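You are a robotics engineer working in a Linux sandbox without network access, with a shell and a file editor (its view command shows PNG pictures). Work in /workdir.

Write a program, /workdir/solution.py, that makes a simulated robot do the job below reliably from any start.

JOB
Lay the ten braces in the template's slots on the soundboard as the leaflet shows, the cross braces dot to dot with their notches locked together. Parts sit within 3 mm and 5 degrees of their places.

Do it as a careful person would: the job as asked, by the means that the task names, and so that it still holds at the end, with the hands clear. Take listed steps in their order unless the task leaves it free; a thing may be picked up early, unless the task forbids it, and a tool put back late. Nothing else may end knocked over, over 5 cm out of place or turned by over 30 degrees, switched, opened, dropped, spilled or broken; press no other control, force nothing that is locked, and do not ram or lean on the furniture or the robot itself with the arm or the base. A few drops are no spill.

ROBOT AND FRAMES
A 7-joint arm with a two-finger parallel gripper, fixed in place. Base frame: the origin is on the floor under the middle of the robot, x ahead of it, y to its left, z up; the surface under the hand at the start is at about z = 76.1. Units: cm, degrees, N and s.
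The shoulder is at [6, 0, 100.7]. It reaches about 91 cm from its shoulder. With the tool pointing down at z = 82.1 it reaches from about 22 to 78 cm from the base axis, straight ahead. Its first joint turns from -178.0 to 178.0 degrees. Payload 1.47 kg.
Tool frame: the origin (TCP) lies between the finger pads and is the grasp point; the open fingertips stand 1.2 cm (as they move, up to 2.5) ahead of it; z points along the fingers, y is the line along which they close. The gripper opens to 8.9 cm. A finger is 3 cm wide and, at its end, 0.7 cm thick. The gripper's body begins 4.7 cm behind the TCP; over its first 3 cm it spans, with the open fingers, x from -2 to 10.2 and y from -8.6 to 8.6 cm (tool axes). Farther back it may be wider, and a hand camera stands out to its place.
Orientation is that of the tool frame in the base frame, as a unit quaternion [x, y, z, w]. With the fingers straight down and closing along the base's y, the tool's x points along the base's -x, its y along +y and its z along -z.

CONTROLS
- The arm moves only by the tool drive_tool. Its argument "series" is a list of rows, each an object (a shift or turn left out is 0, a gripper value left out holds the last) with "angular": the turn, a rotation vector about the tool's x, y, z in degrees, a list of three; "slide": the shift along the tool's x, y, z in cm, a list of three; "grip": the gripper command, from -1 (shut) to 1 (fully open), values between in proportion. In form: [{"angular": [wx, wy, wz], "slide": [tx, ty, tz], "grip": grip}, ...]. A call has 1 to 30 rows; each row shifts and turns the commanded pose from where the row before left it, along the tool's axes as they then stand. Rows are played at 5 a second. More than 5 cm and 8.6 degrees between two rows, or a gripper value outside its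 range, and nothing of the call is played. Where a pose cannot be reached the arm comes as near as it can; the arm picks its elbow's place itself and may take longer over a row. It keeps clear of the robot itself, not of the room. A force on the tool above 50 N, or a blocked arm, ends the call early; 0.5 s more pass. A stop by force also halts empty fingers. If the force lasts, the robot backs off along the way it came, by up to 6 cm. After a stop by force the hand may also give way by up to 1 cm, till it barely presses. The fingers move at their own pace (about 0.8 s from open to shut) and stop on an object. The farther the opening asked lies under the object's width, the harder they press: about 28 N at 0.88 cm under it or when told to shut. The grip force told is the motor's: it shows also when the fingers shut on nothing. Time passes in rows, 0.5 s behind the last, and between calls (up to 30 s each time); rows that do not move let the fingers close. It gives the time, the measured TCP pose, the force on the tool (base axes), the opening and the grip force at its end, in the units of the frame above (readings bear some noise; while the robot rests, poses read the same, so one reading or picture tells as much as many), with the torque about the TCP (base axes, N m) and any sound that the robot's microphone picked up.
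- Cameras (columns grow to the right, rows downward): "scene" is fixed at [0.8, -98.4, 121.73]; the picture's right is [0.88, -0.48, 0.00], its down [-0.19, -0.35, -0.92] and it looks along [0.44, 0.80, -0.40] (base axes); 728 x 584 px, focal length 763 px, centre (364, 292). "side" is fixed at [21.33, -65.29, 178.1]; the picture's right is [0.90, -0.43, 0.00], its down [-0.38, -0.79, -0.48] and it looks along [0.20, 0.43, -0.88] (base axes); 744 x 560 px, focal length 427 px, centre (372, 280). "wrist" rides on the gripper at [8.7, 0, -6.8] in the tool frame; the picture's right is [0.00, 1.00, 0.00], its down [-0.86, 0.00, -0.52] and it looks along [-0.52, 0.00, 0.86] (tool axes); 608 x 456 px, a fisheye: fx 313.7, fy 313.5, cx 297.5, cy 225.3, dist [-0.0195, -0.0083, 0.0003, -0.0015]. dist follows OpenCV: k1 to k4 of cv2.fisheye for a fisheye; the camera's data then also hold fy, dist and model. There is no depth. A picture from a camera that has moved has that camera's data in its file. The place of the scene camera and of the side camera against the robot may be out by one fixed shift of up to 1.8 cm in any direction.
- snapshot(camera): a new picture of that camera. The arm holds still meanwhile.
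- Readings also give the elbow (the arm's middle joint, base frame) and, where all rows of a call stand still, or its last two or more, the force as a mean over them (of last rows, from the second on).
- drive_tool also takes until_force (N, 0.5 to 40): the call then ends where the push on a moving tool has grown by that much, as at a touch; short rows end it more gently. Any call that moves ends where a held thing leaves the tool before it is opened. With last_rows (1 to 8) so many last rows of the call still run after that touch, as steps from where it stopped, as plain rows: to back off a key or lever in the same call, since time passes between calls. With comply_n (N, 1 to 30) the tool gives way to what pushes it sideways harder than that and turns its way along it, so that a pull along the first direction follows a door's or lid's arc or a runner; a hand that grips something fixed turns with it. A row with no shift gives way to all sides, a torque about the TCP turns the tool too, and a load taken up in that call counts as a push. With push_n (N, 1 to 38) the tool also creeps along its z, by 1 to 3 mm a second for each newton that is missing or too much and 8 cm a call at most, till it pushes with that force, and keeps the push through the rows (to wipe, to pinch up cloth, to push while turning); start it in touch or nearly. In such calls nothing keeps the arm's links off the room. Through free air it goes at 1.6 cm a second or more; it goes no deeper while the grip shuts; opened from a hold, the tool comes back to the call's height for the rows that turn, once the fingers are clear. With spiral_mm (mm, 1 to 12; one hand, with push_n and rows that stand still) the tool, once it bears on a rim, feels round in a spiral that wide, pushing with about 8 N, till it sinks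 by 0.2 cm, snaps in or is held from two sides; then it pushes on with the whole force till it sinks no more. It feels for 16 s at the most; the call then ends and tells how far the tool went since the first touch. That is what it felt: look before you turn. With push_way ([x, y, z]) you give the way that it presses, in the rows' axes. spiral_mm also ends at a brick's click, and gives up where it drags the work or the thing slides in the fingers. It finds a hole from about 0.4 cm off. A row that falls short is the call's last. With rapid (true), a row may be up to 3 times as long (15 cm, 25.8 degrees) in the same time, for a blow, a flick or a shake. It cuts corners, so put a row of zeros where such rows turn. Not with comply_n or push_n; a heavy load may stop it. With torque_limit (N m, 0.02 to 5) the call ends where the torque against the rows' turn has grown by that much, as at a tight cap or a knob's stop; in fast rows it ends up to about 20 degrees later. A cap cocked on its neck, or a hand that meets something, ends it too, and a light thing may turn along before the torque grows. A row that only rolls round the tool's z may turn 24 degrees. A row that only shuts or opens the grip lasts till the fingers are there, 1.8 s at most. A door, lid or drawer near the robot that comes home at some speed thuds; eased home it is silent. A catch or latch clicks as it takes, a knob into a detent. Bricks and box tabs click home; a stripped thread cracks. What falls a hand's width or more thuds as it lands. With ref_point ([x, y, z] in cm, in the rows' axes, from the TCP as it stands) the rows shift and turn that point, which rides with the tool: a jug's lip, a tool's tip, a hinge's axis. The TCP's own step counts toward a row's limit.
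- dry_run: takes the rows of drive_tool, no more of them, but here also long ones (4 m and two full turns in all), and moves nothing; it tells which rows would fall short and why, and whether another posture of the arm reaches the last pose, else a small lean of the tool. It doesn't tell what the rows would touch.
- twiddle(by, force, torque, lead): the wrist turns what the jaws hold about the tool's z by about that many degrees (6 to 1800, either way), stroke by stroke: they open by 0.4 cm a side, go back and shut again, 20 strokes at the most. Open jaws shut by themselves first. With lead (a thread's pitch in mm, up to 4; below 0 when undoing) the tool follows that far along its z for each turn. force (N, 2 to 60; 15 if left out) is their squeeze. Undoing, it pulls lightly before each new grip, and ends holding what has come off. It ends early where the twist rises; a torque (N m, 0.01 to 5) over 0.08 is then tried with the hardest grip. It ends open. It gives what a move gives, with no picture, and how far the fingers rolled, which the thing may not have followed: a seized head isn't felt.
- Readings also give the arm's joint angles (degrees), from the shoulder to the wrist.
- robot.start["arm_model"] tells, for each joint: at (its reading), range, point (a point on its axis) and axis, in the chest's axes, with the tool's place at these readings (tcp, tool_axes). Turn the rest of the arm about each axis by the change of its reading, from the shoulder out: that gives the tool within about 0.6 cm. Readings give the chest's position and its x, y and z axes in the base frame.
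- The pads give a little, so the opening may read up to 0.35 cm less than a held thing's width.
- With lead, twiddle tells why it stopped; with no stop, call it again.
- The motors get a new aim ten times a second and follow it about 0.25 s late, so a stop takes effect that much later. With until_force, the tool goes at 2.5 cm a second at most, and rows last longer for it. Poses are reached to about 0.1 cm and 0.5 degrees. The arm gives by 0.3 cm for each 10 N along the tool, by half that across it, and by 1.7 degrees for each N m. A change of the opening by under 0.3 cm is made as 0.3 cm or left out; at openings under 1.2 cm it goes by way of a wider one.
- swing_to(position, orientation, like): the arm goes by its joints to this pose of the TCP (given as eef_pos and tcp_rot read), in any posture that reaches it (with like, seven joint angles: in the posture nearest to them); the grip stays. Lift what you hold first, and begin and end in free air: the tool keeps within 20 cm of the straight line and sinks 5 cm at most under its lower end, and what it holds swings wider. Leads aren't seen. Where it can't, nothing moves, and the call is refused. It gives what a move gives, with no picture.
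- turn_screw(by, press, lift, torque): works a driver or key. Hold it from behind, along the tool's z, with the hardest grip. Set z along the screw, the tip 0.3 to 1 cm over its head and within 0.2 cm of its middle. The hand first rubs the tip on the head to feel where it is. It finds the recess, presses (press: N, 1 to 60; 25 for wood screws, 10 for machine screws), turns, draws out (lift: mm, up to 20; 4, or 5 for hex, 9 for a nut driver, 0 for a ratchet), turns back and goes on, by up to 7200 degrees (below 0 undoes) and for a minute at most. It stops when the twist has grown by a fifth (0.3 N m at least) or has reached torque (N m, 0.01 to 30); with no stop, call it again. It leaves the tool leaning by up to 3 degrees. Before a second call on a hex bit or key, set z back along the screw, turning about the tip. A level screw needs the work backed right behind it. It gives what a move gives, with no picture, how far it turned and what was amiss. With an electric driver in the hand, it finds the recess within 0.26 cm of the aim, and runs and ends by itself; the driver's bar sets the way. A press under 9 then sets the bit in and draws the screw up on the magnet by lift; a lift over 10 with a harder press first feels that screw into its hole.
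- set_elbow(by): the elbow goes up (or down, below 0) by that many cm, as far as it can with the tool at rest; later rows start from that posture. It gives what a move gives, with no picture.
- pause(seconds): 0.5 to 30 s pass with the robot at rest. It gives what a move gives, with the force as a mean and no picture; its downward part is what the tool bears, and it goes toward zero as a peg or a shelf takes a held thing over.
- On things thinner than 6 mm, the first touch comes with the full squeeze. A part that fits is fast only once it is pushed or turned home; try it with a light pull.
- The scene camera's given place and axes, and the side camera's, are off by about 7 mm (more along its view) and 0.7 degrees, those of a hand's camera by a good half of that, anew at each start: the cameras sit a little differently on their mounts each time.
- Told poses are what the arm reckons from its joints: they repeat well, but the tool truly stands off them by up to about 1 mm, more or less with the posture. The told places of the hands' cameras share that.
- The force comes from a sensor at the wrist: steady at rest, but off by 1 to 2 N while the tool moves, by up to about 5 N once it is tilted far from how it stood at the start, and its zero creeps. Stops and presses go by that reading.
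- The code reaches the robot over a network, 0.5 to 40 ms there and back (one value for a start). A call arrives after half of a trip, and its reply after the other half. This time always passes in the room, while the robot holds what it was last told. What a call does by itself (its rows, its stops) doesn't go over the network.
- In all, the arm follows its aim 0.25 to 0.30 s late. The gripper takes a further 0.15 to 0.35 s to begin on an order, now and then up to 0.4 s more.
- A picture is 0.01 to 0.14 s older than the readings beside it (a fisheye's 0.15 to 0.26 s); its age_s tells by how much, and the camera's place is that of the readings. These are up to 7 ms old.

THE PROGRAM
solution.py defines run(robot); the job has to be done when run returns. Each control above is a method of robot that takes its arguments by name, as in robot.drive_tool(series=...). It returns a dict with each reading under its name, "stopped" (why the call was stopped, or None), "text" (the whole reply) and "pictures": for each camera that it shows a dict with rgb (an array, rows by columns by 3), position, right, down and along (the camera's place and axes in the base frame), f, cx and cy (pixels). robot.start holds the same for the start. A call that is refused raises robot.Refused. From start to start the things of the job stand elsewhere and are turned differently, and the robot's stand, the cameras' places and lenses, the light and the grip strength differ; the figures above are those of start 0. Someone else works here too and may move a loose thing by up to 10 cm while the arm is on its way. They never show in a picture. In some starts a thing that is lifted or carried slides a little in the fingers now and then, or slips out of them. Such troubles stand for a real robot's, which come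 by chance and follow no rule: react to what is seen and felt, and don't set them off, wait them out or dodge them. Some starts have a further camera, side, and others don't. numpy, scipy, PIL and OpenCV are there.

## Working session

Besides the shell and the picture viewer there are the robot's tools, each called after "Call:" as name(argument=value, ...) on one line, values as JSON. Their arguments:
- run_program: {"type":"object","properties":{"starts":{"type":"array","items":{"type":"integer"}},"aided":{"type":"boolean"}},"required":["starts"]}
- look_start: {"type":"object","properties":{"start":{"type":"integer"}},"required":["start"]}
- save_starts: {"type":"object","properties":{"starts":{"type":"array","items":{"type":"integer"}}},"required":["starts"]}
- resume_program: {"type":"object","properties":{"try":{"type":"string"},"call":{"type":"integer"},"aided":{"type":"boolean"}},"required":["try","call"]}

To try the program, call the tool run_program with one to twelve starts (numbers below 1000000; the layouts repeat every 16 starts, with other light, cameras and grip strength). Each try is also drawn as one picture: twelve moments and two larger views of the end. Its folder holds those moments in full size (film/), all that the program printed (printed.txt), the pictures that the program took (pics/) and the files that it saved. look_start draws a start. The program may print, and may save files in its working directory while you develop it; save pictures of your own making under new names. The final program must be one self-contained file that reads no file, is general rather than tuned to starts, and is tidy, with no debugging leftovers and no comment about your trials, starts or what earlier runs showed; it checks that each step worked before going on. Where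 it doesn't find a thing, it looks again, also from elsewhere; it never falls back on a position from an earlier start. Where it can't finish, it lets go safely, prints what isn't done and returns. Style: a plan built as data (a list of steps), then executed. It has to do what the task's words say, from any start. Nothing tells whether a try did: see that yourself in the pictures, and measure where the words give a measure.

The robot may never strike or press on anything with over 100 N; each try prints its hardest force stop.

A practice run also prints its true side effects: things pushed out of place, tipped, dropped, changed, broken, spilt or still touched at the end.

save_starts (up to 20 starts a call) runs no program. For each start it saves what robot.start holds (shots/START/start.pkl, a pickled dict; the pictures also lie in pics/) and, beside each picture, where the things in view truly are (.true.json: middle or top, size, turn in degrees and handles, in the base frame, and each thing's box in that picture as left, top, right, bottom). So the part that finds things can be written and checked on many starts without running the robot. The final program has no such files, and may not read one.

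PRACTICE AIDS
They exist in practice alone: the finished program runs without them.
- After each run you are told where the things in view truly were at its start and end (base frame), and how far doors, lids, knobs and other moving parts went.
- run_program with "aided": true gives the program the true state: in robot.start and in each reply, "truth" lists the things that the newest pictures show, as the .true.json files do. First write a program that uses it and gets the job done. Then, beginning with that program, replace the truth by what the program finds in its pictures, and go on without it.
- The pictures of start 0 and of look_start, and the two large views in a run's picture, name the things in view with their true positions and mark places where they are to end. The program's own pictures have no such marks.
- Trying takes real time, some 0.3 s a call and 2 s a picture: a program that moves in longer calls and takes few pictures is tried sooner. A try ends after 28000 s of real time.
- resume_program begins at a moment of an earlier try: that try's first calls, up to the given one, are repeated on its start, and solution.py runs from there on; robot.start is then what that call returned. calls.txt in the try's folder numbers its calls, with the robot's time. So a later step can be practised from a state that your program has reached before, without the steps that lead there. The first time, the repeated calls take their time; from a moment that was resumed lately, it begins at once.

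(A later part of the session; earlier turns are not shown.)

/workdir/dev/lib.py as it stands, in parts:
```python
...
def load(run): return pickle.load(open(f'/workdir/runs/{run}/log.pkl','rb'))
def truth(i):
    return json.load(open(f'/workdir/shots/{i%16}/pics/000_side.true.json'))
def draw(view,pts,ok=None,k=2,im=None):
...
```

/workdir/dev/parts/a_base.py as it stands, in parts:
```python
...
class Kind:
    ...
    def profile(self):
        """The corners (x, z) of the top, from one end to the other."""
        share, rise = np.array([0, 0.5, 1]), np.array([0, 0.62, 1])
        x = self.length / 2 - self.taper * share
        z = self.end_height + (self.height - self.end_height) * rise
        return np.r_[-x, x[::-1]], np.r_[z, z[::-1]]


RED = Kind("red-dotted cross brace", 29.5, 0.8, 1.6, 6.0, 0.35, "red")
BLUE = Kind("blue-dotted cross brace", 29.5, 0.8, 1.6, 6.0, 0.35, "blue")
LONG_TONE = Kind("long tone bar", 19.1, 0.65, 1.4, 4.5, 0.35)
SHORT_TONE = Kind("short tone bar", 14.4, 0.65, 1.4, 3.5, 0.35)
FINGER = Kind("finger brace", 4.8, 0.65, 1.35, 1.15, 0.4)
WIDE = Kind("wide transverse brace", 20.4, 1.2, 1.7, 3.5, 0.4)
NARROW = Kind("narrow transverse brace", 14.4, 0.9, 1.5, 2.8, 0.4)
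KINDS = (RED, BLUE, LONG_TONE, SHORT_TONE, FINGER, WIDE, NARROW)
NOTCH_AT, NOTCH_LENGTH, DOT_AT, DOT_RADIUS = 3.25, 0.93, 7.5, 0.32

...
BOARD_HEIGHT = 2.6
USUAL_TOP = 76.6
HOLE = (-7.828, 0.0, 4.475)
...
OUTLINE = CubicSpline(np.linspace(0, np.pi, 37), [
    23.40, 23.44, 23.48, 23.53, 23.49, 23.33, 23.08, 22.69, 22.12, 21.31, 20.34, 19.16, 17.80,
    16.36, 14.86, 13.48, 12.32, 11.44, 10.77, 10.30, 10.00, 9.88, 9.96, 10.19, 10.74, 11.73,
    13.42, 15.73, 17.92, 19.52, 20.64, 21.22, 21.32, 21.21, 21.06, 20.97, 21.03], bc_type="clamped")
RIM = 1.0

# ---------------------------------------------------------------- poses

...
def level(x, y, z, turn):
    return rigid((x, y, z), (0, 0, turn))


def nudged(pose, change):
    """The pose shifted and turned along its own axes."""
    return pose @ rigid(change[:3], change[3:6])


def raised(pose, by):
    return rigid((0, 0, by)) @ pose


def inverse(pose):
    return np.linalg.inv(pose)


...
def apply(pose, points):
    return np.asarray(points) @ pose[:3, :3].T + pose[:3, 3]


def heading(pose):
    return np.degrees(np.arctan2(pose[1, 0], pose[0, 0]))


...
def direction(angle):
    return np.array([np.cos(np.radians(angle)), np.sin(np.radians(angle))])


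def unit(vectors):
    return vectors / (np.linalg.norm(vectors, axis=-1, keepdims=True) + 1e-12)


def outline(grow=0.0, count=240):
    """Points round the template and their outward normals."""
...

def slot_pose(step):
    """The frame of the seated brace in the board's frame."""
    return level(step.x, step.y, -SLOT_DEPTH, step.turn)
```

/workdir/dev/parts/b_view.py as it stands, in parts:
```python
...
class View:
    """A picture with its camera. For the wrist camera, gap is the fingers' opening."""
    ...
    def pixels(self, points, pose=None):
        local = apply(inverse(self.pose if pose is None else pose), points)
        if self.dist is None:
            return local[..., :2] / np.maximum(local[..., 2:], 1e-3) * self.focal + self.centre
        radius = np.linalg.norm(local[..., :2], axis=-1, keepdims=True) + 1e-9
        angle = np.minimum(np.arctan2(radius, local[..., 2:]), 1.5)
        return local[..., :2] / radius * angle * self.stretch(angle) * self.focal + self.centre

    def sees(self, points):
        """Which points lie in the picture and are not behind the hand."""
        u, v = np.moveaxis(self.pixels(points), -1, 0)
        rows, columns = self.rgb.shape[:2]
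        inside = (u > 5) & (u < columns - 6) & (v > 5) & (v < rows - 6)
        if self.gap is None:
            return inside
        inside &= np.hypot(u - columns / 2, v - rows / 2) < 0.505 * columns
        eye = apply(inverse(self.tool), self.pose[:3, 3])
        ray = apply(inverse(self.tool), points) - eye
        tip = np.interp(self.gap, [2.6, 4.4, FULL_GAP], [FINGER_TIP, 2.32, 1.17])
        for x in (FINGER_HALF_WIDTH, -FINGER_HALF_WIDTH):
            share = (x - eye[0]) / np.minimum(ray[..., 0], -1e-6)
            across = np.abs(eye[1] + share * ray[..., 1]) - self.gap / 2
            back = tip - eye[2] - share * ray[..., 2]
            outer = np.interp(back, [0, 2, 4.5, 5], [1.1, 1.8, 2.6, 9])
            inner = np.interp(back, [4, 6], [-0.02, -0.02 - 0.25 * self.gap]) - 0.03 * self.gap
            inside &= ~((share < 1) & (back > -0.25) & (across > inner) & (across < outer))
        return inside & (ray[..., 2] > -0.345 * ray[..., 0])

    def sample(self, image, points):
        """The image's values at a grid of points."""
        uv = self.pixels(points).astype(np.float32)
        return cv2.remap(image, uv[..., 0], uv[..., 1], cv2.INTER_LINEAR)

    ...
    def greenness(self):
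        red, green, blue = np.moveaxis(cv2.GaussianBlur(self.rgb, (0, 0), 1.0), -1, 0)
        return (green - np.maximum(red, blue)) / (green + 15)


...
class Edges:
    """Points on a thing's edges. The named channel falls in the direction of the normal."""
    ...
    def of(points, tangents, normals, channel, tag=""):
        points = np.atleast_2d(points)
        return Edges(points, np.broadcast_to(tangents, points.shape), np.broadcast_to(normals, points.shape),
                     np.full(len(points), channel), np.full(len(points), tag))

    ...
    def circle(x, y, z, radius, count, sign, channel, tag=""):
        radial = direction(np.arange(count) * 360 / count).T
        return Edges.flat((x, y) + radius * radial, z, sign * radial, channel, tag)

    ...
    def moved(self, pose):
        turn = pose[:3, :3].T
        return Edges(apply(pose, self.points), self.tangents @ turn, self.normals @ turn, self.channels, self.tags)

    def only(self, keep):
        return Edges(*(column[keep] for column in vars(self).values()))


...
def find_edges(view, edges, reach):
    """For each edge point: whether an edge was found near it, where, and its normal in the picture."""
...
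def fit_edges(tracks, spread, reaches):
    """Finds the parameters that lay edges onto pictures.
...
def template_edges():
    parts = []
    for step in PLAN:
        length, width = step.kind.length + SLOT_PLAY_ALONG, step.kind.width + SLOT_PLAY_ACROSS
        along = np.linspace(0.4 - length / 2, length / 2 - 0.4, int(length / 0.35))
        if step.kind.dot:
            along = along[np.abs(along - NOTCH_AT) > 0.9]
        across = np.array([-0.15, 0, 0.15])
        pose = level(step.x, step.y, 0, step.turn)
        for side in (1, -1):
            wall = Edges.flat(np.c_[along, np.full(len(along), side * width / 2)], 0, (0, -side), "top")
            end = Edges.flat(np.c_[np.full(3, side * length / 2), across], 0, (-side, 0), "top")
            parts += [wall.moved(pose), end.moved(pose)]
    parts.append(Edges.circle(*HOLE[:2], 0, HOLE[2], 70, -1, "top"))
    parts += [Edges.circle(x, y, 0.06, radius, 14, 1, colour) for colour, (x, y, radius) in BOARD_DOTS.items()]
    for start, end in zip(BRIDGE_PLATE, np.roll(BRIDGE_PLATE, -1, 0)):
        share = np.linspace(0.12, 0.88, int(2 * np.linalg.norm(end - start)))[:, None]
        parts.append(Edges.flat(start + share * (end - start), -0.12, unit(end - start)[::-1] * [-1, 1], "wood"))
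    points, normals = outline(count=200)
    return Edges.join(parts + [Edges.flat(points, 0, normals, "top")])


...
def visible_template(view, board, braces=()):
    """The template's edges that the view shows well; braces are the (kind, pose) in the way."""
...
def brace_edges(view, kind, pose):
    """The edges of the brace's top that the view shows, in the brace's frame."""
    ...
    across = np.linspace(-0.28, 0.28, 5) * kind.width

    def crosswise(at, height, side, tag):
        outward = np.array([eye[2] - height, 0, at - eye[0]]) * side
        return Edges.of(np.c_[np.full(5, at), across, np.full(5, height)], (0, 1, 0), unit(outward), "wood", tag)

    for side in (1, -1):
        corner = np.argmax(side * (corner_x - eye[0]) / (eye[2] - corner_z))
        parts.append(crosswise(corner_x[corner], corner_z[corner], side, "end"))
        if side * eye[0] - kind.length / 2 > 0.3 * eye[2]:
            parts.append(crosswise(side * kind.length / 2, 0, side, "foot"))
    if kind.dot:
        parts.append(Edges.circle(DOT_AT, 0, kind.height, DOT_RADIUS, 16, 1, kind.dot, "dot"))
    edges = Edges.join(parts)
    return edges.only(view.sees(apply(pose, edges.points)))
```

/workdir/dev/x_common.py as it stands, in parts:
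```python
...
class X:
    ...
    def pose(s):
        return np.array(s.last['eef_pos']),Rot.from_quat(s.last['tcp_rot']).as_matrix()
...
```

View /tmp/a.png

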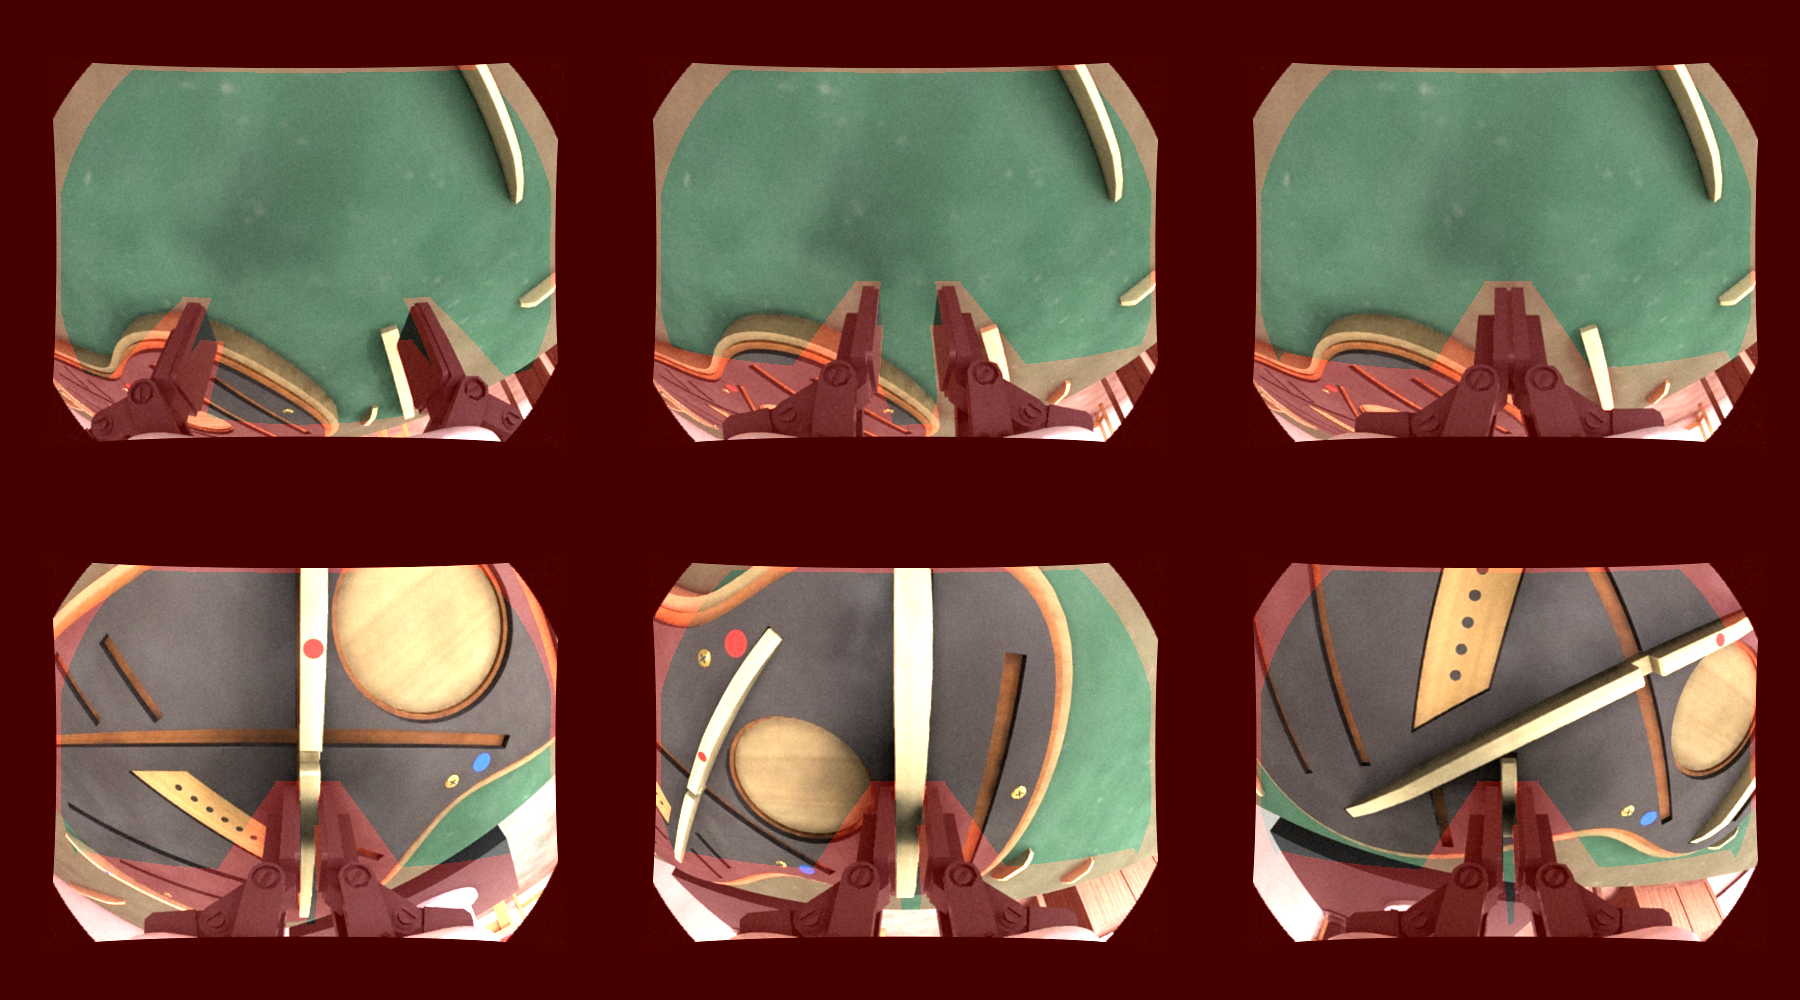

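```bash
cd /workdir; sed -i 's/for x in (FINGER_HALF_WIDTH, -FINGER_HALF_WIDTH):/for x in np.linspace(-FINGER_HALF_WIDTH, FINGER_HALF_WIDTH, 4):/' dev/parts/b_view.py; cat > /tmp/v.py <<'E'
exec(open('/workdir/dev/lib.py').read())
from scipy.optimize import least_squares
he=pickle.load(open('/workdir/dev/ba.pkl','rb'))[0]; he=np.r_[he[:3],np.degrees(he[3:])]
L5=load('005_start0'); L6=load('006_start0'); L8=load('008_start0')
T={t['name']:t for t in truth(0)}
V=lambda L,i:View(L[i][1]['pictures']['wrist'],8.88,he)
sets={RED:[V(L5,i) for i in (24,25,26)],BLUE:[V(L5,i) for i in (21,22,23)],LONG_TONE:[V(L8,i) for i in (14,15,16,17)],SHORT_TONE:[V(L8,4)],NARROW:[V(L8,5)],WIDE:[V(L8,i) for i in (6,7,8,9,10,11,13)],FINGER:[V(L8,i) for i in (10,11,13,6,7)]}
for kind,views in sets.items():
    t=T[kind.name]; p0=level(*t['centre'][:2],74,t['yaw'])
    for rep in range(2):
        tr=[(v,brace_edges(v,kind,p0),lambda x:nudged(p0,[x[0],x[1],x[2],0,0,x[3]])) for v in views]
        x,m=fit_edges(tr,[1,1,.01,2],(5,3,2)); p0=tr[0][2](x)
    tags=np.concatenate([e.tags for _,e,_ in tr])
    print(kind.name,p0[:3,3],heading(p0),{k:(round(float(np.mean(m[tags==k]<.7)),2)) for k in set(tags)})
    # height along the brace from the oblique views
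    xs=np.arange(-kind.length/2+.15,kind.length/2-.1,0.1); cx,cz=kind.profile(); z=np.interp(xs,cx,cz); rise=np.gradient(z,xs); dz=[]
    for v in views:
        eye=apply(inverse(p0),v.pose[:3,3])
        if abs(eye[1])<0.5*eye[2]: continue
        side=-np.sign(eye[1]); e=Edges.of(np.c_[xs,xs*0+side*kind.width/2,z],unit(np.c_[xs*0+1,xs*0,rise]),(0,side,0),'wood').moved(p0)
        ok,at,ac=find_edges(v,e,3); a=v.pixels(e.points); b=v.pixels(e.points+[0,0,.01]); d=np.sum((at-a)*ac,1)/np.sum((b-a)*ac,1)*.01
        d=d-np.polyval(np.polyfit(xs[np.abs(xs)<kind.length/2-kind.taper-.2],d[np.abs(xs)<kind.length/2-kind.taper-.2],1),xs)
        dz.append(np.where(ok&v.sees(e.points),d,np.nan))
    h=z+np.nanmedian(dz,0); s=kind.length/2-np.abs(xs); k=np.isfinite(h)&((np.abs(xs-3.25)>1)|(kind is not RED))
    def f(q): return np.interp(s[k],[0,q[0]*q[2],q[0]],[q[1],q[1]+(kind.height-q[1])*q[3],kind.height])-h[k]
    r=least_squares(f,[kind.taper,.35,.5,.62],loss='soft_l1',f_scale=.02); print('   2seg',r.x,np.std(r.fun))
    def f(q): return q[1]+(kind.height-q[1])*np.interp(s[k]/q[0],[0,1/3,2/3,1],[0,q[2],q[3],1])-h[k]
    r=least_squares(f,[kind.taper,.35,.45,.8],loss='soft_l1',f_scale=.02); print('   3seg',r.x,np.std(r.fun))
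    if kind.dot:
        for v in views:
            e=brace_edges(v,kind,p0); e=e.only(e.tags=='dot'); x,m=fit_edges([(v,e,lambda x:nudged(p0,[x[0],x[1],0,0,0,0]))],[1,1],(4,2,2)); print('   dot',x,np.median(m))
E
python3 /tmp/v.py 2>&1 | grep -v -i warn
```

```text
Traceback (most recent call last):
  File "/tmp/v.py", line 5, in <module>
    T={t['name']:t for t in truth(0)}
       ~^^^^^^^^
TypeError: string indices must be integers, not 'str'
```

```bash
cd /workdir; sed -i "s#true.json'))#true.json'))['things']#" dev/lib.py; python3 /tmp/v.py 2>&1 | grep -v -i warn
```

```text
  h=z+np.nanmedian(dz,0); s=kind.length/2-np.abs(xs); k=np.isfinite(h)&((np.abs(xs-3.25)>1)|(kind is not RED))
red-dotted cross brace [46.001 29.206 74.049] -7.162200743308335 {np.str_('side'): 0.61, np.str_('end'): 0.6, np.str_('dot'): 0.48}
   2seg [6.035 0.49  0.443 0.599] 0.03461708121044621
   3seg [6.106 0.46  0.499 0.781] 0.03521134589482016
   dot [-0.135  0.05 ] 0.1659837545763091
   dot [-0.016 -0.003] 0.27012356570350715
   dot [ 0.102 -0.09 ] 0.3241658658316928
blue-dotted cross brace [37.692 22.122 74.041] 10.517790135980158 {np.str_('side'): 0.8, np.str_('end'): 0.47, np.str_('dot'): 0.65}
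   2seg [6.083 0.486 0.439 0.595] 0.013596067310888773
   3seg [6.143 0.473 0.483 0.778] 0.015168629088510573
   dot [-0.092  0.043] 0.27248332428237204
   dot [-0.021 -0.027] 0.4988560629948521
   dot [ 0.02  -0.021] 0.5060744373172036
long tone bar [45.489 45.569 74.111] 54.36838022035451 {np.str_('side'): 0.76, np.str_('end'): 0.28}
   2seg [4.504 0.457 0.435 0.586] 0.005093774760806511
   3seg [4.544 0.448 0.477 0.773] 0.008341016450655013
short tone bar [ 57.687 -46.677  74.016] -170.12954985101453 {np.str_('side'): 0.76, np.str_('end'): 0.5}
   2seg [3.453 0.482 0.432 0.586] 0.0437983187148507
   3seg [3.469 0.464 0.492 0.773] 0.04404054030689808
narrow transverse brace [ 70.914 -33.729  74.011] 25.54187839807712 {np.str_('side'): 0.77, np.str_('end'): 0.5}
   2seg [2.772 0.551 0.456 0.614] 0.02552817296293591
   3seg [2.784 0.518 0.508 0.781] 0.025718848391326772
wide transverse brace [ 35.145 -35.661  74.059] -6.63686136770971 {np.str_('side'): 0.64, np.str_('end'): 0.34}
   2seg [3.435 0.538 0.43  0.575] 0.009045768241178642
   3seg [3.463 0.516 0.483 0.768] 0.010334652721438397
finger brace [ 30.339 -30.395  74.036] -36.31011597570661 {np.str_('side'): 0.72, np.str_('end'): 0.54}
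   2seg [1.179 0.532 0.43  0.574] 0.012286312209493557
   3seg [1.192 0.517 0.475 0.777] 0.012404016836862309
```

```bash
cd /workdir; python3 - <<'E'
import re
s=open('dev/parts/a_base.py').read()
s=s.replace("np.array([0, 0.5, 1]), np.array([0, 0.62, 1])","np.array([0, 0.435, 1]), np.array([0, 0.585, 1])")
s=s.replace("6.0, 0.35,","6.0, 0.48,").replace("4.5, 0.35)","4.5, 0.45)").replace("3.5, 0.35)","3.45, 0.45)").replace("1.15, 0.4)","1.2, 0.48)").replace("3.5, 0.4)","3.45, 0.51)").replace("2.8, 0.4)","2.8, 0.5)")
open('dev/parts/a_base.py','w').write(s)
E
cat > /tmp/v.py <<'E'
exec(open('/workdir/dev/lib.py').read())
he=pickle.load(open('/workdir/dev/ba.pkl','rb'))[0]; he=np.r_[he[:3],np.degrees(he[3:])]
L5=load('005_start0'); L6=load('006_start0'); L8=load('008_start0')
T={t['name']:t for t in truth(0)}
def V(L,i,g,gap=8.88):
    v=View(L[i][1]['pictures']['wrist'],gap,he); v.rgb=(v.rgb/128)**g*128/g; return v
for g in (1,1.6,2.2):
  print('gamma',g)
  for kind,L,i,gap in ((RED,L6,31,8.88),(RED,L6,32,2),(RED,L6,34,.8),(WIDE,L6,40,8.88),(WIDE,L6,41,2.5),(WIDE,L6,43,1.2),(WIDE,L8,7,8.88),(WIDE,L8,9,8.88),(LONG_TONE,L8,15,8.88),(LONG_TONE,L8,17,8.88),(FINGER,L8,11,8.88),(FINGER,L8,13,8.88),(FINGER,L6,49,8.88),(FINGER,L6,50,2),(FINGER,L6,52,.63)):
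    v=V(L,i,g,gap); t=T[kind.name]; p0=level(*t['centre'][:2],74,t['yaw'])
    for rep in range(2):
        e=brace_edges(v,kind,p0); pl=lambda x:nudged(p0,[x[0],x[1],0,0,0,x[2]])
        x,m=fit_edges([(v,e,pl)],[1,1,2],(6,3,2)); p0=pl(x)
    w=e.moved(p0); ok,at,ac=find_edges(v,w,2); d=np.sum((at-v.pixels(w.points))*ac,1)
    print(kind.name[:8],i,p0[:2,3],round(heading(p0),2),{str(k):(round(float(np.median(d[(e.tags==k)&ok])),2),round(float(np.std(d[(e.tags==k)&ok])),2),int(np.sum((e.tags==k)&ok))) for k in sorted(set(e.tags))})
  views=[V(L5,i,g) for i in (0,1,2,3,5,6,10,14,18)]
  b0=level(41.531,-6.185,76.56,89.973)
  for v in views[:9]:
    e=visible_template(v,b0); x,m=fit_edges([(v,e,lambda x:nudged(b0,x))],[.1,.1,.1,.2,.2,.2],(3,2,1.5)); print('  board',x,len(m),round(np.mean(m<.7),2),round(np.median(m),2))
E
python3 /tmp/v.py 2>&1 | grep -v -i warn
```

```text
gamma 1
red-dott 31 [46.009 29.182] -7.31 {'dot': (-0.29, 0.15, 16), 'end': (0.38, 0.03, 5), 'side': (0.15, 0.18, 168)}
red-dott 32 [46.087 29.149] -7.35 {'dot': (-0.19, 0.12, 16), 'end': (1.06, 0.04, 5), 'side': (0.15, 0.18, 160)}
red-dott 34 [46.078 29.036] -6.68 {'dot': (-0.1, 0.12, 16), 'side': (0.08, 0.39, 92)}
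wide tra 40 [ 35.188 -35.631] -6.62 {'end': (0.43, 0.32, 10), 'side': (0.14, 0.15, 150)}
wide tra 41 [ 35.178 -35.665] -6.64 {'end': (0.67, 0.54, 10), 'side': (0.09, 0.24, 140)}
wide tra 43 [ 34.949 -35.576] -6.92 {'end': (0.24, 0.02, 5), 'side': (0.06, 0.32, 99)}
wide tra 7 [ 35.188 -35.67 ] -6.62 {'end': (0.37, 0.06, 10), 'side': (0.02, 0.34, 149)}
wide tra 9 [ 35.145 -35.606] -6.57 {'end': (0.5, 0.06, 10), 'side': (0.17, 0.52, 104)}
long ton 15 [45.532 45.574] 54.36 {'end': (0.55, 0.12, 10), 'side': (-0.17, 0.27, 142)}
long ton 17 [45.435 45.568] 54.35 {'end': (0.72, 0.06, 10), 'side': (0.15, 0.22, 142)}
finger b 11 [ 30.348 -30.436] -36.26 {'end': (0.45, 0.1, 10), 'side': (-0.01, 0.17, 56)}
finger b 13 [ 30.355 -30.337] -36.27 {'end': (0.29, 0.04, 10), 'side': (-0.04, 0.47, 56)}
finger b 49 [ 30.34  -30.361] -35.96 {'end': (0.39, 0.18, 10), 'foot': (-0.39, 0.16, 3), 'side': (-0.02, 0.26, 54)}
finger b 50 [ 30.292 -30.321] -35.96 {'end': (0.56, 0.13, 10), 'foot': (-0.18, 0.02, 5), 'side': (-0.05, 0.17, 48)}
finger b 52 [ 30.279 -30.277] -35.65 {'end': (0.63, 0.15, 10), 'foot': (-0.19, 0.03, 5), 'side': (0.04, 0.15, 42)}
  board [0.016 0.03  0.072 0.048 0.039 0.018] 1161 0.88 0.25
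  board [ 0.011 -0.048 -0.032 -0.167 -0.001  0.002] 1198 0.87 0.18
  board [ 0.012 -0.011  0.011 -0.13  -0.066 -0.05 ] 1158 0.89 0.19
  board [ 0.008  0.013  0.009  0.026 -0.033 -0.058] 1141 0.89 0.16
  board [-0.01  -0.023  0.049 -0.097  0.121 -0.089] 1171 0.87 0.21
  board [-0.016 -0.019 -0.009  0.002  0.125  0.034] 1110 0.86 0.19
  board [-0.006  0.012 -0.008 -0.118 -0.036  0.015] 814 0.88 0.23
  board [ 0.014  0.046 -0.034  0.042 -0.113  0.007] 926 0.87 0.2
  board [ 0.033 -0.008 -0.056 -0.138 -0.037  0.015] 889 0.9 0.19
gamma 1.6
red-dott 31 [46.013 29.177] -7.32 {'dot': (0.39, 0.17, 16), 'end': (0.28, 0.03, 5), 'side': (-0.08, 0.2, 168)}
red-dott 32 [46.087 29.145] -7.36 {'dot': (0.41, 0.3, 16), 'end': (0.93, 0.03, 5), 'side': (-0.04, 0.2, 160)}
red-dott 34 [46.079 29.037] -6.73 {'dot': (0.54, 0.24, 16), 'side': (-0.08, 0.32, 88)}
wide tra 40 [ 35.179 -35.632] -6.62 {'end': (0.33, 0.22, 10), 'side': (-0.08, 0.18, 150)}
wide tra 41 [ 35.172 -35.668] -6.63 {'end': (0.62, 0.48, 10), 'side': (-0.13, 0.25, 140)}
wide tra 43 [ 34.942 -35.575] -6.94 {'end': (0.09, 0.02, 5), 'side': (-0.15, 0.35, 99)}
wide tra 7 [ 35.19  -35.671] -6.62 {'end': (0.23, 0.05, 10), 'side': (-0.16, 0.19, 150)}
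wide tra 9 [ 35.142 -35.621] -6.56 {'end': (0.34, 0.07, 10), 'side': (0.13, 0.8, 150)}
long ton 15 [45.53  45.577] 54.36 {'end': (0.44, 0.1, 10), 'side': (-0.27, 0.25, 142)}
long ton 17 [45.435 45.564] 54.36 {'end': (0.59, 0.05, 10), 'side': (-0.06, 0.19, 142)}
finger b 11 [ 30.348 -30.438] -36.17 {'end': (0.28, 0.08, 10), 'side': (-0.23, 0.18, 56)}
finger b 13 [ 30.353 -30.341] -36.38 {'end': (0.13, 0.04, 10), 'side': (-0.23, 0.35, 56)}
finger b 49 [ 30.339 -30.368] -35.89 {'end': (0.32, 0.14, 10), 'foot': (-0.54, 0.28, 3), 'side': (-0.14, 0.27, 54)}
finger b 50 [ 30.289 -30.324] -35.85 {'end': (0.49, 0.14, 10), 'foot': (-0.25, 0.02, 5), 'side': (-0.14, 0.18, 48)}
finger b 52 [ 30.272 -30.277] -35.49 {'end': (0.58, 0.2, 10), 'foot': (-0.2, 0.04, 5), 'side': (-0.03, 0.16, 42)}
  board [0.013 0.023 0.088 0.022 0.01  0.018] 1161 0.88 0.23
  board [ 0.008 -0.052 -0.016 -0.145  0.003 -0.003] 1198 0.88 0.17
  board [ 0.013 -0.017  0.033  0.012 -0.08  -0.077] 1158 0.86 0.21
  board [ 0.01   0.014  0.025 -0.022 -0.042 -0.05 ] 1141 0.89 0.17
  board [-0.016 -0.028  0.063 -0.018  0.099 -0.095] 1171 0.8 0.22
  board [-0.023 -0.019 -0.002 -0.046  0.096  0.03 ] 1110 0.82 0.2
  board [-0.011  0.012  0.008 -0.09  -0.01   0.009] 814 0.69 0.28
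  board [ 0.014  0.039 -0.017  0.034 -0.127  0.014] 926 0.84 0.19
  board [ 0.035 -0.01  -0.038 -0.086 -0.039  0.012] 889 0.87 0.18
gamma 2.2
red-dott 31 [45.987 29.177] -7.33 {'dot': (0.87, 0.48, 16), 'end': (-0.02, 0.02, 5), 'side': (-0.23, 0.22, 168)}
red-dott 32 [46.058 29.146] -7.36 {'dot': (1.39, 0.74, 16), 'end': (0.68, 0.03, 5), 'side': (-0.2, 0.24, 161)}
red-dott 34 [46.076 29.039] -6.77 {'dot': (1.17, 0.29, 16), 'side': (-0.24, 0.4, 88)}
wide tra 40 [ 35.171 -35.634] -6.63 {'end': (0.24, 0.13, 10), 'side': (-0.23, 0.19, 150)}
wide tra 41 [ 35.168 -35.67 ] -6.63 {'end': (0.57, 0.43, 10), 'side': (-0.29, 0.26, 140)}
wide tra 43 [ 35.   -35.58] -6.96 {'end': (0.39, 0.26, 6), 'side': (-0.3, 0.32, 96)}
wide tra 7 [ 35.19  -35.671] -6.62 {'end': (0.1, 0.04, 10), 'side': (-0.29, 0.19, 150)}
wide tra 9 [ 35.143 -35.627] -6.55 {'end': (0.22, 0.06, 10), 'side': (-0.06, 0.71, 150)}
long ton 15 [45.529 45.578] 54.36 {'end': (0.34, 0.1, 10), 'side': (-0.36, 0.25, 142)}
long ton 17 [45.437 45.564] 54.37 {'end': (0.5, 0.04, 10), 'side': (-0.19, 0.18, 142)}
finger b 11 [ 30.347 -30.439] -36.11 {'end': (0.15, 0.07, 10), 'side': (-0.42, 0.21, 56)}
finger b 13 [ 30.353 -30.343] -36.46 {'end': (0.0, 0.05, 10), 'side': (-0.35, 0.24, 56)}
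finger b 49 [ 30.337 -30.373] -35.78 {'end': (0.25, 0.14, 10), 'foot': (-0.61, 0.09, 2), 'side': (-0.23, 0.27, 54)}
finger b 50 [ 30.286 -30.327] -35.72 {'end': (0.42, 0.15, 10), 'foot': (-0.33, 0.04, 5), 'side': (-0.21, 0.19, 48)}
finger b 52 [ 30.266 -30.277] -35.31 {'end': (0.53, 0.25, 10), 'foot': (-0.21, 0.05, 5), 'side': (-0.09, 0.17, 42)}
  board [ 0.002  0.013  0.106 -0.04  -0.109  0.063] 1161 0.42 inf
  board [ 0.001 -0.065  0.014 -0.052 -0.073 -0.029] 1198 0.29 inf
  board [ 0.022 -0.081  0.134  0.269 -0.367 -0.262] 1158 0.23 inf
  board [ 0.012  0.023  0.085 -0.072 -0.197 -0.037] 1141 0.41 inf
  board [-0.038 -0.051  0.136  0.444 -0.376 -0.22 ] 1171 0.33 inf
  board [-0.027 -0.009  0.014 -0.147 -0.002  0.101] 1110 0.27 inf
  board [-0.008  0.003  0.032  0.052  0.061 -0.017] 814 0.26 inf
  board [ 0.02   0.015  0.033  0.048 -0.25  -0.01 ] 926 0.45 1.29
  board [ 0.056 -0.032  0.014 -0.085 -0.163 -0.015] 889 0.26 inf
```

```bash
cd /workdir; python3 - <<'E'
s=open('dev/parts/b_view.py').read()
s=s.replace("Edges.circle(DOT_AT, 0, kind.height, DOT_RADIUS","Edges.circle(DOT_AT, 0, kind.height + DOT_RISE, DOT_RADIUS")
s=s.replace("Edges.circle(x, y, 0.06, radius","Edges.circle(x, y, DOT_RISE, radius")
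s=s.replace('crosswise(corner_x[corner], corner_z[corner], side, "end")','crosswise(corner_x[corner] + 0.02 * side, corner_z[corner], side, "end")')
open('dev/parts/b_view.py','w').write(s)
s=open('dev/parts/a_base.py').read()
s=s.replace("NOTCH_AT, NOTCH_LENGTH, DOT_AT, DOT_RADIUS = 3.25, 0.93, 7.5, 0.32","NOTCH_AT, DOT_AT, DOT_RADIUS, DOT_RISE = 3.25, 7.49, 0.315, 0.05")
s=s.replace("RIM = 1.0\n","RIM = 1.0\nLEAFLET_WIDTH, LEAFLET_DEPTH, LEAFLET_HEIGHT, LEAFLET_LEAN = 42.0, 19.3, 26.5, 30.0\n")
s=s.replace('''def slot_pose(step):''','''def beyond_outline(points):
    """About how far points, given in the board's frame, lie outside the template's outline."""
    angle = np.abs(np.arctan2(points[..., 1], points[..., 0]))
    radius = OUTLINE(angle)
    return (np.hypot(points[..., 0], points[..., 1]) - radius) * radius / np.hypot(radius, OUTLINE(angle, 1))


def slot_pose(step):''')
open('dev/parts/a_base.py','w').write(s)
E
cat > dev/parts/c_room.py <<'E'
# ---------------------------------------------------------------- finding things

GREEN = 0.08


def ground_grid(middle, reach, cell, z):
    span = np.arange(-reach, reach + cell / 2, cell)
    x, y = np.meshgrid(middle[0] + span, middle[1] + span)
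    return np.stack([x, y, np.full_like(x, z)], -1)


def best_place(grid, maps, pattern, reach, turns):
    """Where and how turned a pattern best matches maps of the grid; gives (score, pose)."""
    local = ground_grid((0, 0), reach, grid[0, 1, 0] - grid[0, 0, 0], 0)
    best = (-np.inf, None)
    for turn in turns:
        kernels = pattern(apply(level(0, 0, 0, -turn), local))
        score = sum(cv2.filter2D(values.astype(np.float32), -1, kernel.astype(np.float32),
                                 borderType=cv2.BORDER_CONSTANT) for values, kernel in zip(maps, kernels))
        cell = np.unravel_index(np.argmax(score), score.shape)
        if score[cell] > best[0]:
            best = (score[cell], level(*grid[cell], turn))
    return best


def contrast(inside, outside):
    return inside / inside.sum() - outside / outside.sum()


def rough_board(views):
    """The board's pose to about a centimetre, or None."""
    grid = ground_grid((0, 0), 85, 0.5, USUAL_TOP - 0.3)
    solid, warm, count = np.zeros((3, *grid.shape[:2]))
    for view in views:
        seen = view.sees(grid)
        red, _, blue = np.moveaxis(view.sample(cv2.GaussianBlur(view.rgb, (0, 0), 1.0), grid), -1, 0)
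        solid += seen * np.where(view.sample(view.greenness(), grid) > GREEN, -0.5, 0.5)
        warm += seen * np.clip(3 * (red - blue) / (red + blue + 10), 0, 1)
        count += seen

    def pattern(points):
        out = beyond_outline(points)
        hole = np.hypot(points[..., 0] - HOLE[0], points[..., 1]) < HOLE[2]
        dark = (out < -0.5) & ~hole
        return (contrast(out < RIM, (out > RIM + 0.5) & (out < RIM + 3)),
                contrast((out > 0) & (out < RIM), dark) + 0.5 * contrast(hole, dark))

    maps = [solid / np.maximum(count, 1), warm / np.maximum(count, 1)]
    _, pose = best_place(grid, maps, pattern, 28, range(0, 360, 6))
    score, pose = best_place(grid, maps, pattern, 28, heading(pose) + np.arange(-4, 5))
    return raised(pose, 0.3) if score > 0.7 else None


def fit_board(views, board, mount_error):
    """The board's pose and the wrist camera's mounting error that explain all views together.

    Also gives the share of the template's edges that were found in the worst view.
    """
    def track(index, view):
        def place(values):
            camera = nudged(nudged(view.told, mount_error + values[4:10]), values[10 + 6 * index:16 + 6 * index])
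            return view.pose @ inverse(camera) @ board @ level(*values[:4])
        return view, visible_template(view, board), place

    tracks = [track(index, view) for index, view in enumerate(views)]
    slack = [0.03] * 3 + [0.06] * 3
    values, miss = fit_edges(tracks, [2, 2, 1, 4] + [0.5] * 6 + slack * len(views), (14, 9, 5, 3, 2, 1.5))
    shares = np.split(miss < 1, np.cumsum([len(edges.points) for _, edges, _ in tracks])[:-1])
    return board @ level(*values[:4]), mount_error + values[4:10], min(share.mean() for share in shares)


@dataclass
class Room:
    """The table, the walls round it and the leaflet, whose frame has y pointing backward."""
    table: np.ndarray
    half_size: np.ndarray
    open_side: int
    leaflet: np.ndarray = None

    def edge_distances(self, points):
        local = apply(inverse(self.table), points)[..., :2]
        return np.concatenate([self.half_size - local, self.half_size + local], -1)

    def room_around(self, points):
        """How far points are from the walls and the leaflet."""
        room = np.delete(self.edge_distances(points), self.open_side, -1).min(-1)
        if self.leaflet is None:
            return room
        x, y, z = np.moveaxis(apply(inverse(self.leaflet), points), -1, 0)
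        cos, sin = direction(LEAFLET_LEAN)
        beside = np.abs(x) - LEAFLET_WIDTH / 2
        before = np.maximum(z * sin - y * cos, z - LEAFLET_HEIGHT)
        outside = np.hypot(np.maximum(beside, 0), np.maximum(before, 0))
        return np.minimum(room, outside + np.minimum(np.maximum(beside, before), 0))

    def behind_leaflet(self, eye, points):
        if self.leaflet is None:
            return np.zeros(points.shape[:-1], bool)
        eye, points = apply(inverse(self.leaflet), eye), apply(inverse(self.leaflet), points)
        hidden = np.zeros(points.shape[:-1], bool)
        for z in np.linspace(0, LEAFLET_HEIGHT, 14):
            at = points + (eye - points) * ((z - points[..., 2]) / (eye[2] - points[..., 2]))[..., None]
            front = z * np.tan(np.radians(LEAFLET_LEAN)) - 1
            hidden |= ((z < eye[2]) & (np.abs(at[..., 0]) < LEAFLET_WIDTH / 2 + 1)
                       & (at[..., 1] > front) & (at[..., 1] < LEAFLET_DEPTH + 1))
        return hidden


def map_room(views, board):
    """Finds the table by its green, and the leaflet as the patch on it where no green is seen."""
    z = board[2, 3] - BOARD_HEIGHT
    grid = ground_grid(board[:2, 3], 90, 0.4, z)
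    green, seen = np.zeros((2, *grid.shape[:2]), bool)
    for view in views:
        visible = view.sees(grid) & (unit(view.pose[:3, 3] - grid)[..., 2] > 0.35)
        green |= visible & (view.sample(view.greenness(), grid) > GREEN)
        seen |= visible
    green = cv2.morphologyEx(green.astype(np.uint8), cv2.MORPH_OPEN, np.ones((3, 3))) > 0
    on_board = beyond_outline(apply(inverse(board), grid)) < RIM + 1
    _, labels = cv2.connectedComponents((green | on_board).astype(np.uint8))
    table_top = labels == labels[len(labels) // 2, len(labels) // 2]
    middle, size, turn = cv2.minAreaRect(grid[table_top & green][:, :2].astype(np.float32))
    room = Room(level(*middle, z, turn), np.array(size) / 2, 0)
    room.open_side = int(np.argmin(room.edge_distances(np.zeros(3))))

    def pattern(points):
        x, y = np.abs(points[..., 0]) - LEAFLET_WIDTH / 2, points[..., 1]
        inside = (x < 0) & (y > 0) & (y < 6)
        return [contrast(inside & (y < 2), (x < 0) & (y < 0) & (y > -2))
                + contrast(inside & (x > -2), (x > 0) & (x < 2) & (y > 0) & (y < 6)),
                inside / inside.sum()]

    known = seen & ~on_board & (room.edge_distances(grid).min(-1) > 1)
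    covered = np.where(green, -0.5, 0.5) * known
    facing = np.degrees(np.arctan2(board[1, 3], board[0, 3])) - 90
    _, pose = best_place(grid, [covered, covered], pattern, 24, facing + np.arange(-75, 76, 5))
    score, pose = best_place(grid, [covered, covered], pattern, 24, heading(pose) + np.arange(-3, 4))
    room.leaflet = pose if score > 1.2 else None
    return room


@dataclass(eq=False)
class Sighting:
    """A loose brace as a picture showed it; cut tells that part of it may have been hidden."""
    pose: np.ndarray
    length: float
    dot: str
    cut: bool
    quality: float
    ruled_out: set = field(default_factory=set)

    def distance(self, points):
        local = apply(inverse(self.pose), points)
        return np.hypot(np.maximum(np.abs(local[..., 0]) - self.length / 2, 0), local[..., 1])

    def misfit(self, kind):
        """How badly this fits the kind of brace."""
        if kind in self.ruled_out or self.dot not in ("", kind.dot):
            return np.inf
        if self.cut:
            return 1.5 + 2 * max(0, self.length - kind.length) + 0.05 * (kind.length - self.length)
        return abs(self.length - kind.length) + 0.5 * (self.dot != kind.dot)


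def open_table(view, points, board, room):
    """Which points above the table the view shows against the bare table."""
    eye = view.pose[:3, 3]
    clear = view.sees(points) & (unit(eye - points)[..., 2] > 0.6) & ~room.behind_leaflet(eye, points)
    for height in (0, 1.1, 2.2):
        z = room.table[2, 3] + height
        at = points + (eye - points) * ((z - points[..., 2]) / (eye[2] - points[..., 2]))[..., None]
        clear &= (beyond_outline(apply(inverse(board), at)) > RIM + 0.35) & (room.edge_distances(at).min(-1) > 0.5)
    return clear


def sight_braces(view, board, room):
    """The loose braces that a view shows on the table."""
    eye, z = view.pose[:3, 3], room.table[2, 3]
    reach = 1.3 * (eye[2] - z)
    grid = ground_grid(eye, reach, reach / 330, z + 1.2)
    clear = open_table(view, grid, board, room)
    red, green, blue = np.moveaxis(view.sample(view.rgb, grid), -1, 0)
    table = (clear & (view.sample(view.greenness(), grid) > GREEN)).astype(np.float32)
    light = cv2.blur(green * table, (61, 61)) / (cv2.blur(table, (61, 61)) + 1e-3)
    wood = (red > 0.95 * green) & (red > 1.12 * blue) & (red > 1.05 * light)
    dots = {"red": red > 1.6 * green + 10, "blue": blue > 1.15 * np.maximum(red, green) + 10}
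    mask = (clear & (wood | dots["red"] | dots["blue"])).astype(np.uint8)
    bridge = 2 * int(0.55 * 330 / reach) + 1
    mask = cv2.morphologyEx(mask, cv2.MORPH_CLOSE, cv2.getStructuringElement(cv2.MORPH_ELLIPSE, (bridge, bridge)))
    border = cv2.dilate((~clear).astype(np.uint8), np.ones((5, 5))) > 0
    count, labels = cv2.connectedComponents(mask)
    sightings = []
    for label in range(1, count):
        blob = labels == label
        points = grid[blob][:, :2]
        if len(points) < 20:
            continue
        axis = np.linalg.eigh(np.cov(points.T))[1][:, 1]
        along, across = points @ axis, points @ (axis[::-1] * [-1, 1])
        length = np.ptp(along)
        if length < 3 or not 0.08 < across.std() < 1.2:
            continue
        middle = axis * (along.min() + along.max()) / 2 + axis[::-1] * [-1, 1] * across.mean()
        dot = next((name for name, spot in dots.items() if (spot & blob).sum() > 2), "")
        if dot and (grid[dots[dot] & blob][:, :2].mean(0) - middle) @ axis < 0:
            axis = -axis
        cut = bool((blob & border).any())
        quality = (eye[2] - z) / np.linalg.norm(eye - [*middle, z]) ** 2 * (0.1 if cut else 1)
        sightings.append(Sighting(level(*middle, z, np.degrees(np.arctan2(axis[1], axis[0]))),
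                                  length, dot, cut, quality))
    return sightings


def fit_brace(view, kind, pose, spread, reaches):
    """Refines a brace's pose; also gives, for each sort of edge in view, the share that fits."""
    for stage in (reaches[:-1], reaches[-1:]):
        edges = brace_edges(view, kind, pose)
        if np.sum(edges.tags == "side") < 12:
            return pose, {"side": 0.0}
        change, miss = fit_edges([(view, edges, lambda values, start=pose: nudged(start, values))], spread, stage)
        pose = nudged(pose, change)
    return pose, {str(tag): float(np.mean(miss[edges.tags == tag] < 1)) for tag in set(edges.tags)}


E
cat > /tmp/v.py <<'E'
exec(open('/workdir/dev/lib.py').read())
out=[]
for i in range(16):
    s=pickle.load(open(f'/workdir/shots/{i}/start.pkl','rb')); t0=time.time()
    vs={n:View(p,8.88 if n=='wrist' else None) for n,p in s['pictures'].items()}
    b=rough_board([vs['wrist'],vs['scene']]); t1=time.time()
    bw=rough_board([vs['wrist']]); bs=rough_board([vs['scene']])
    b2,he,sh=fit_board([vs['wrist']],b,np.zeros(6))
    f=lambda b:None if b is None else np.r_[b[:3,3],heading(b)]
    print(i,f(b),f(bw),f(bs),f(b2),round(sh,2),round(t1-t0,1),round(time.time()-t1,1)); out.append(b2)
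pickle.dump(out,open('/workdir/dev/boards.pkl','wb'))
E
python3 /tmp/v.py
```

```text
0 [41.  -6.5 76.6 90. ] [41.5 -6.  76.6 89. ] [40.5 -7.  76.6 90. ] [41.517 -5.77  77.023 89.746] 0.96 0.7 1.5
1 [ 37.   36.   76.6 134. ] [ 37.   35.5  76.6 135. ] [ 36.   40.5  76.6 132. ] [ 37.275  35.959  76.559 135.692] 0.93 0.8 1.5
2 [41.5 -8.5 76.6 90. ] [ 41.  -11.   76.6  91. ] [41.5 -8.  76.6 90. ] [ 41.246 -11.23   77.029  89.97 ] 0.8 0.7 1.4
3 [46.5  3.5 76.6 90. ] [46.   3.5 76.6 90. ] [46.5  3.  76.6 90. ] [46.404  3.47  76.621 89.873] 0.96 0.7 1.4
4 [ 43.5  27.5  76.6 136. ] [ 44.   27.5  76.6 135. ] [ 43.5  28.   76.6 135. ] [ 44.517  28.579  76.23  135.028] 0.89 0.7 1.5
5 [ 40.  -11.5  76.6  90. ] [ 41.5 -11.5  76.6  90. ] [ 40.  -11.5  76.6  90. ] [ 41.733 -11.245  75.535  89.841] 0.88 0.7 1.5
6 [ 40.5  38.5  76.6 136. ] [ 40.5  39.   76.6 135. ] [ 38.   41.   76.6 134. ] [ 40.596  38.761  76.722 135.373] 0.84 0.8 1.5
7 [42.   3.  76.6 91. ] [42.   3.5 76.6 91. ] [43.   3.5 76.6 90. ] [41.974  3.466 76.064 90.126] 0.93 0.7 1.4
8 [ 40.5 -11.5  76.6  91. ] [ 41.5 -11.5  76.6  90. ] [ 40.  -11.5  76.6  91. ] [ 41.525 -11.329  76.078  89.845] 0.79 0.7 1.5
9 [ 37.   35.5  76.6 136. ] [ 36.5  35.5  76.6 136. ] [ 37.5  35.   76.6 135. ] [ 37.497  35.494  76.141 135.134] 0.78 0.7 1.4
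10 [ 46.  -11.5  76.6  90. ] [ 46.  -11.5  76.6  90. ] [48.  -8.  76.6 90. ] [ 46.385 -11.222  76.431  90.252] 0.95 0.7 1.5
11 [ 37.5  36.   76.6 135. ] [ 37.   36.5  76.6 135. ] [ 36.5  39.5  76.6 133. ] [ 36.754  36.074  76.919 135.382] 0.83 0.7 1.4
12 [46.5 -6.  76.6 90. ] [46.  -6.  76.6 90. ] [47.5 -5.  76.6 90. ] [46.393 -5.937 76.688 90.199] 0.9 0.7 1.4
13 [ 40.5  32.   76.6 135. ] [ 40.5  32.   76.6 135. ] [ 40.5  33.   76.6 135. ] [ 40.867  31.787  75.807 134.824] 0.88 0.7 1.3
14 [46.   3.5 76.6 90. ] [46.   4.  76.6 91. ] [45.5  2.5 76.6 91. ] [46.27   3.88  76.559 90.137] 0.82 0.6 1.3
15 [41.  -6.5 76.6 91. ] [41.5 -6.5 76.6 90. ] [40.5 -6.  76.6 91. ] [41.758 -6.767 76.012 90.213] 0.8 0.7 1.3
```

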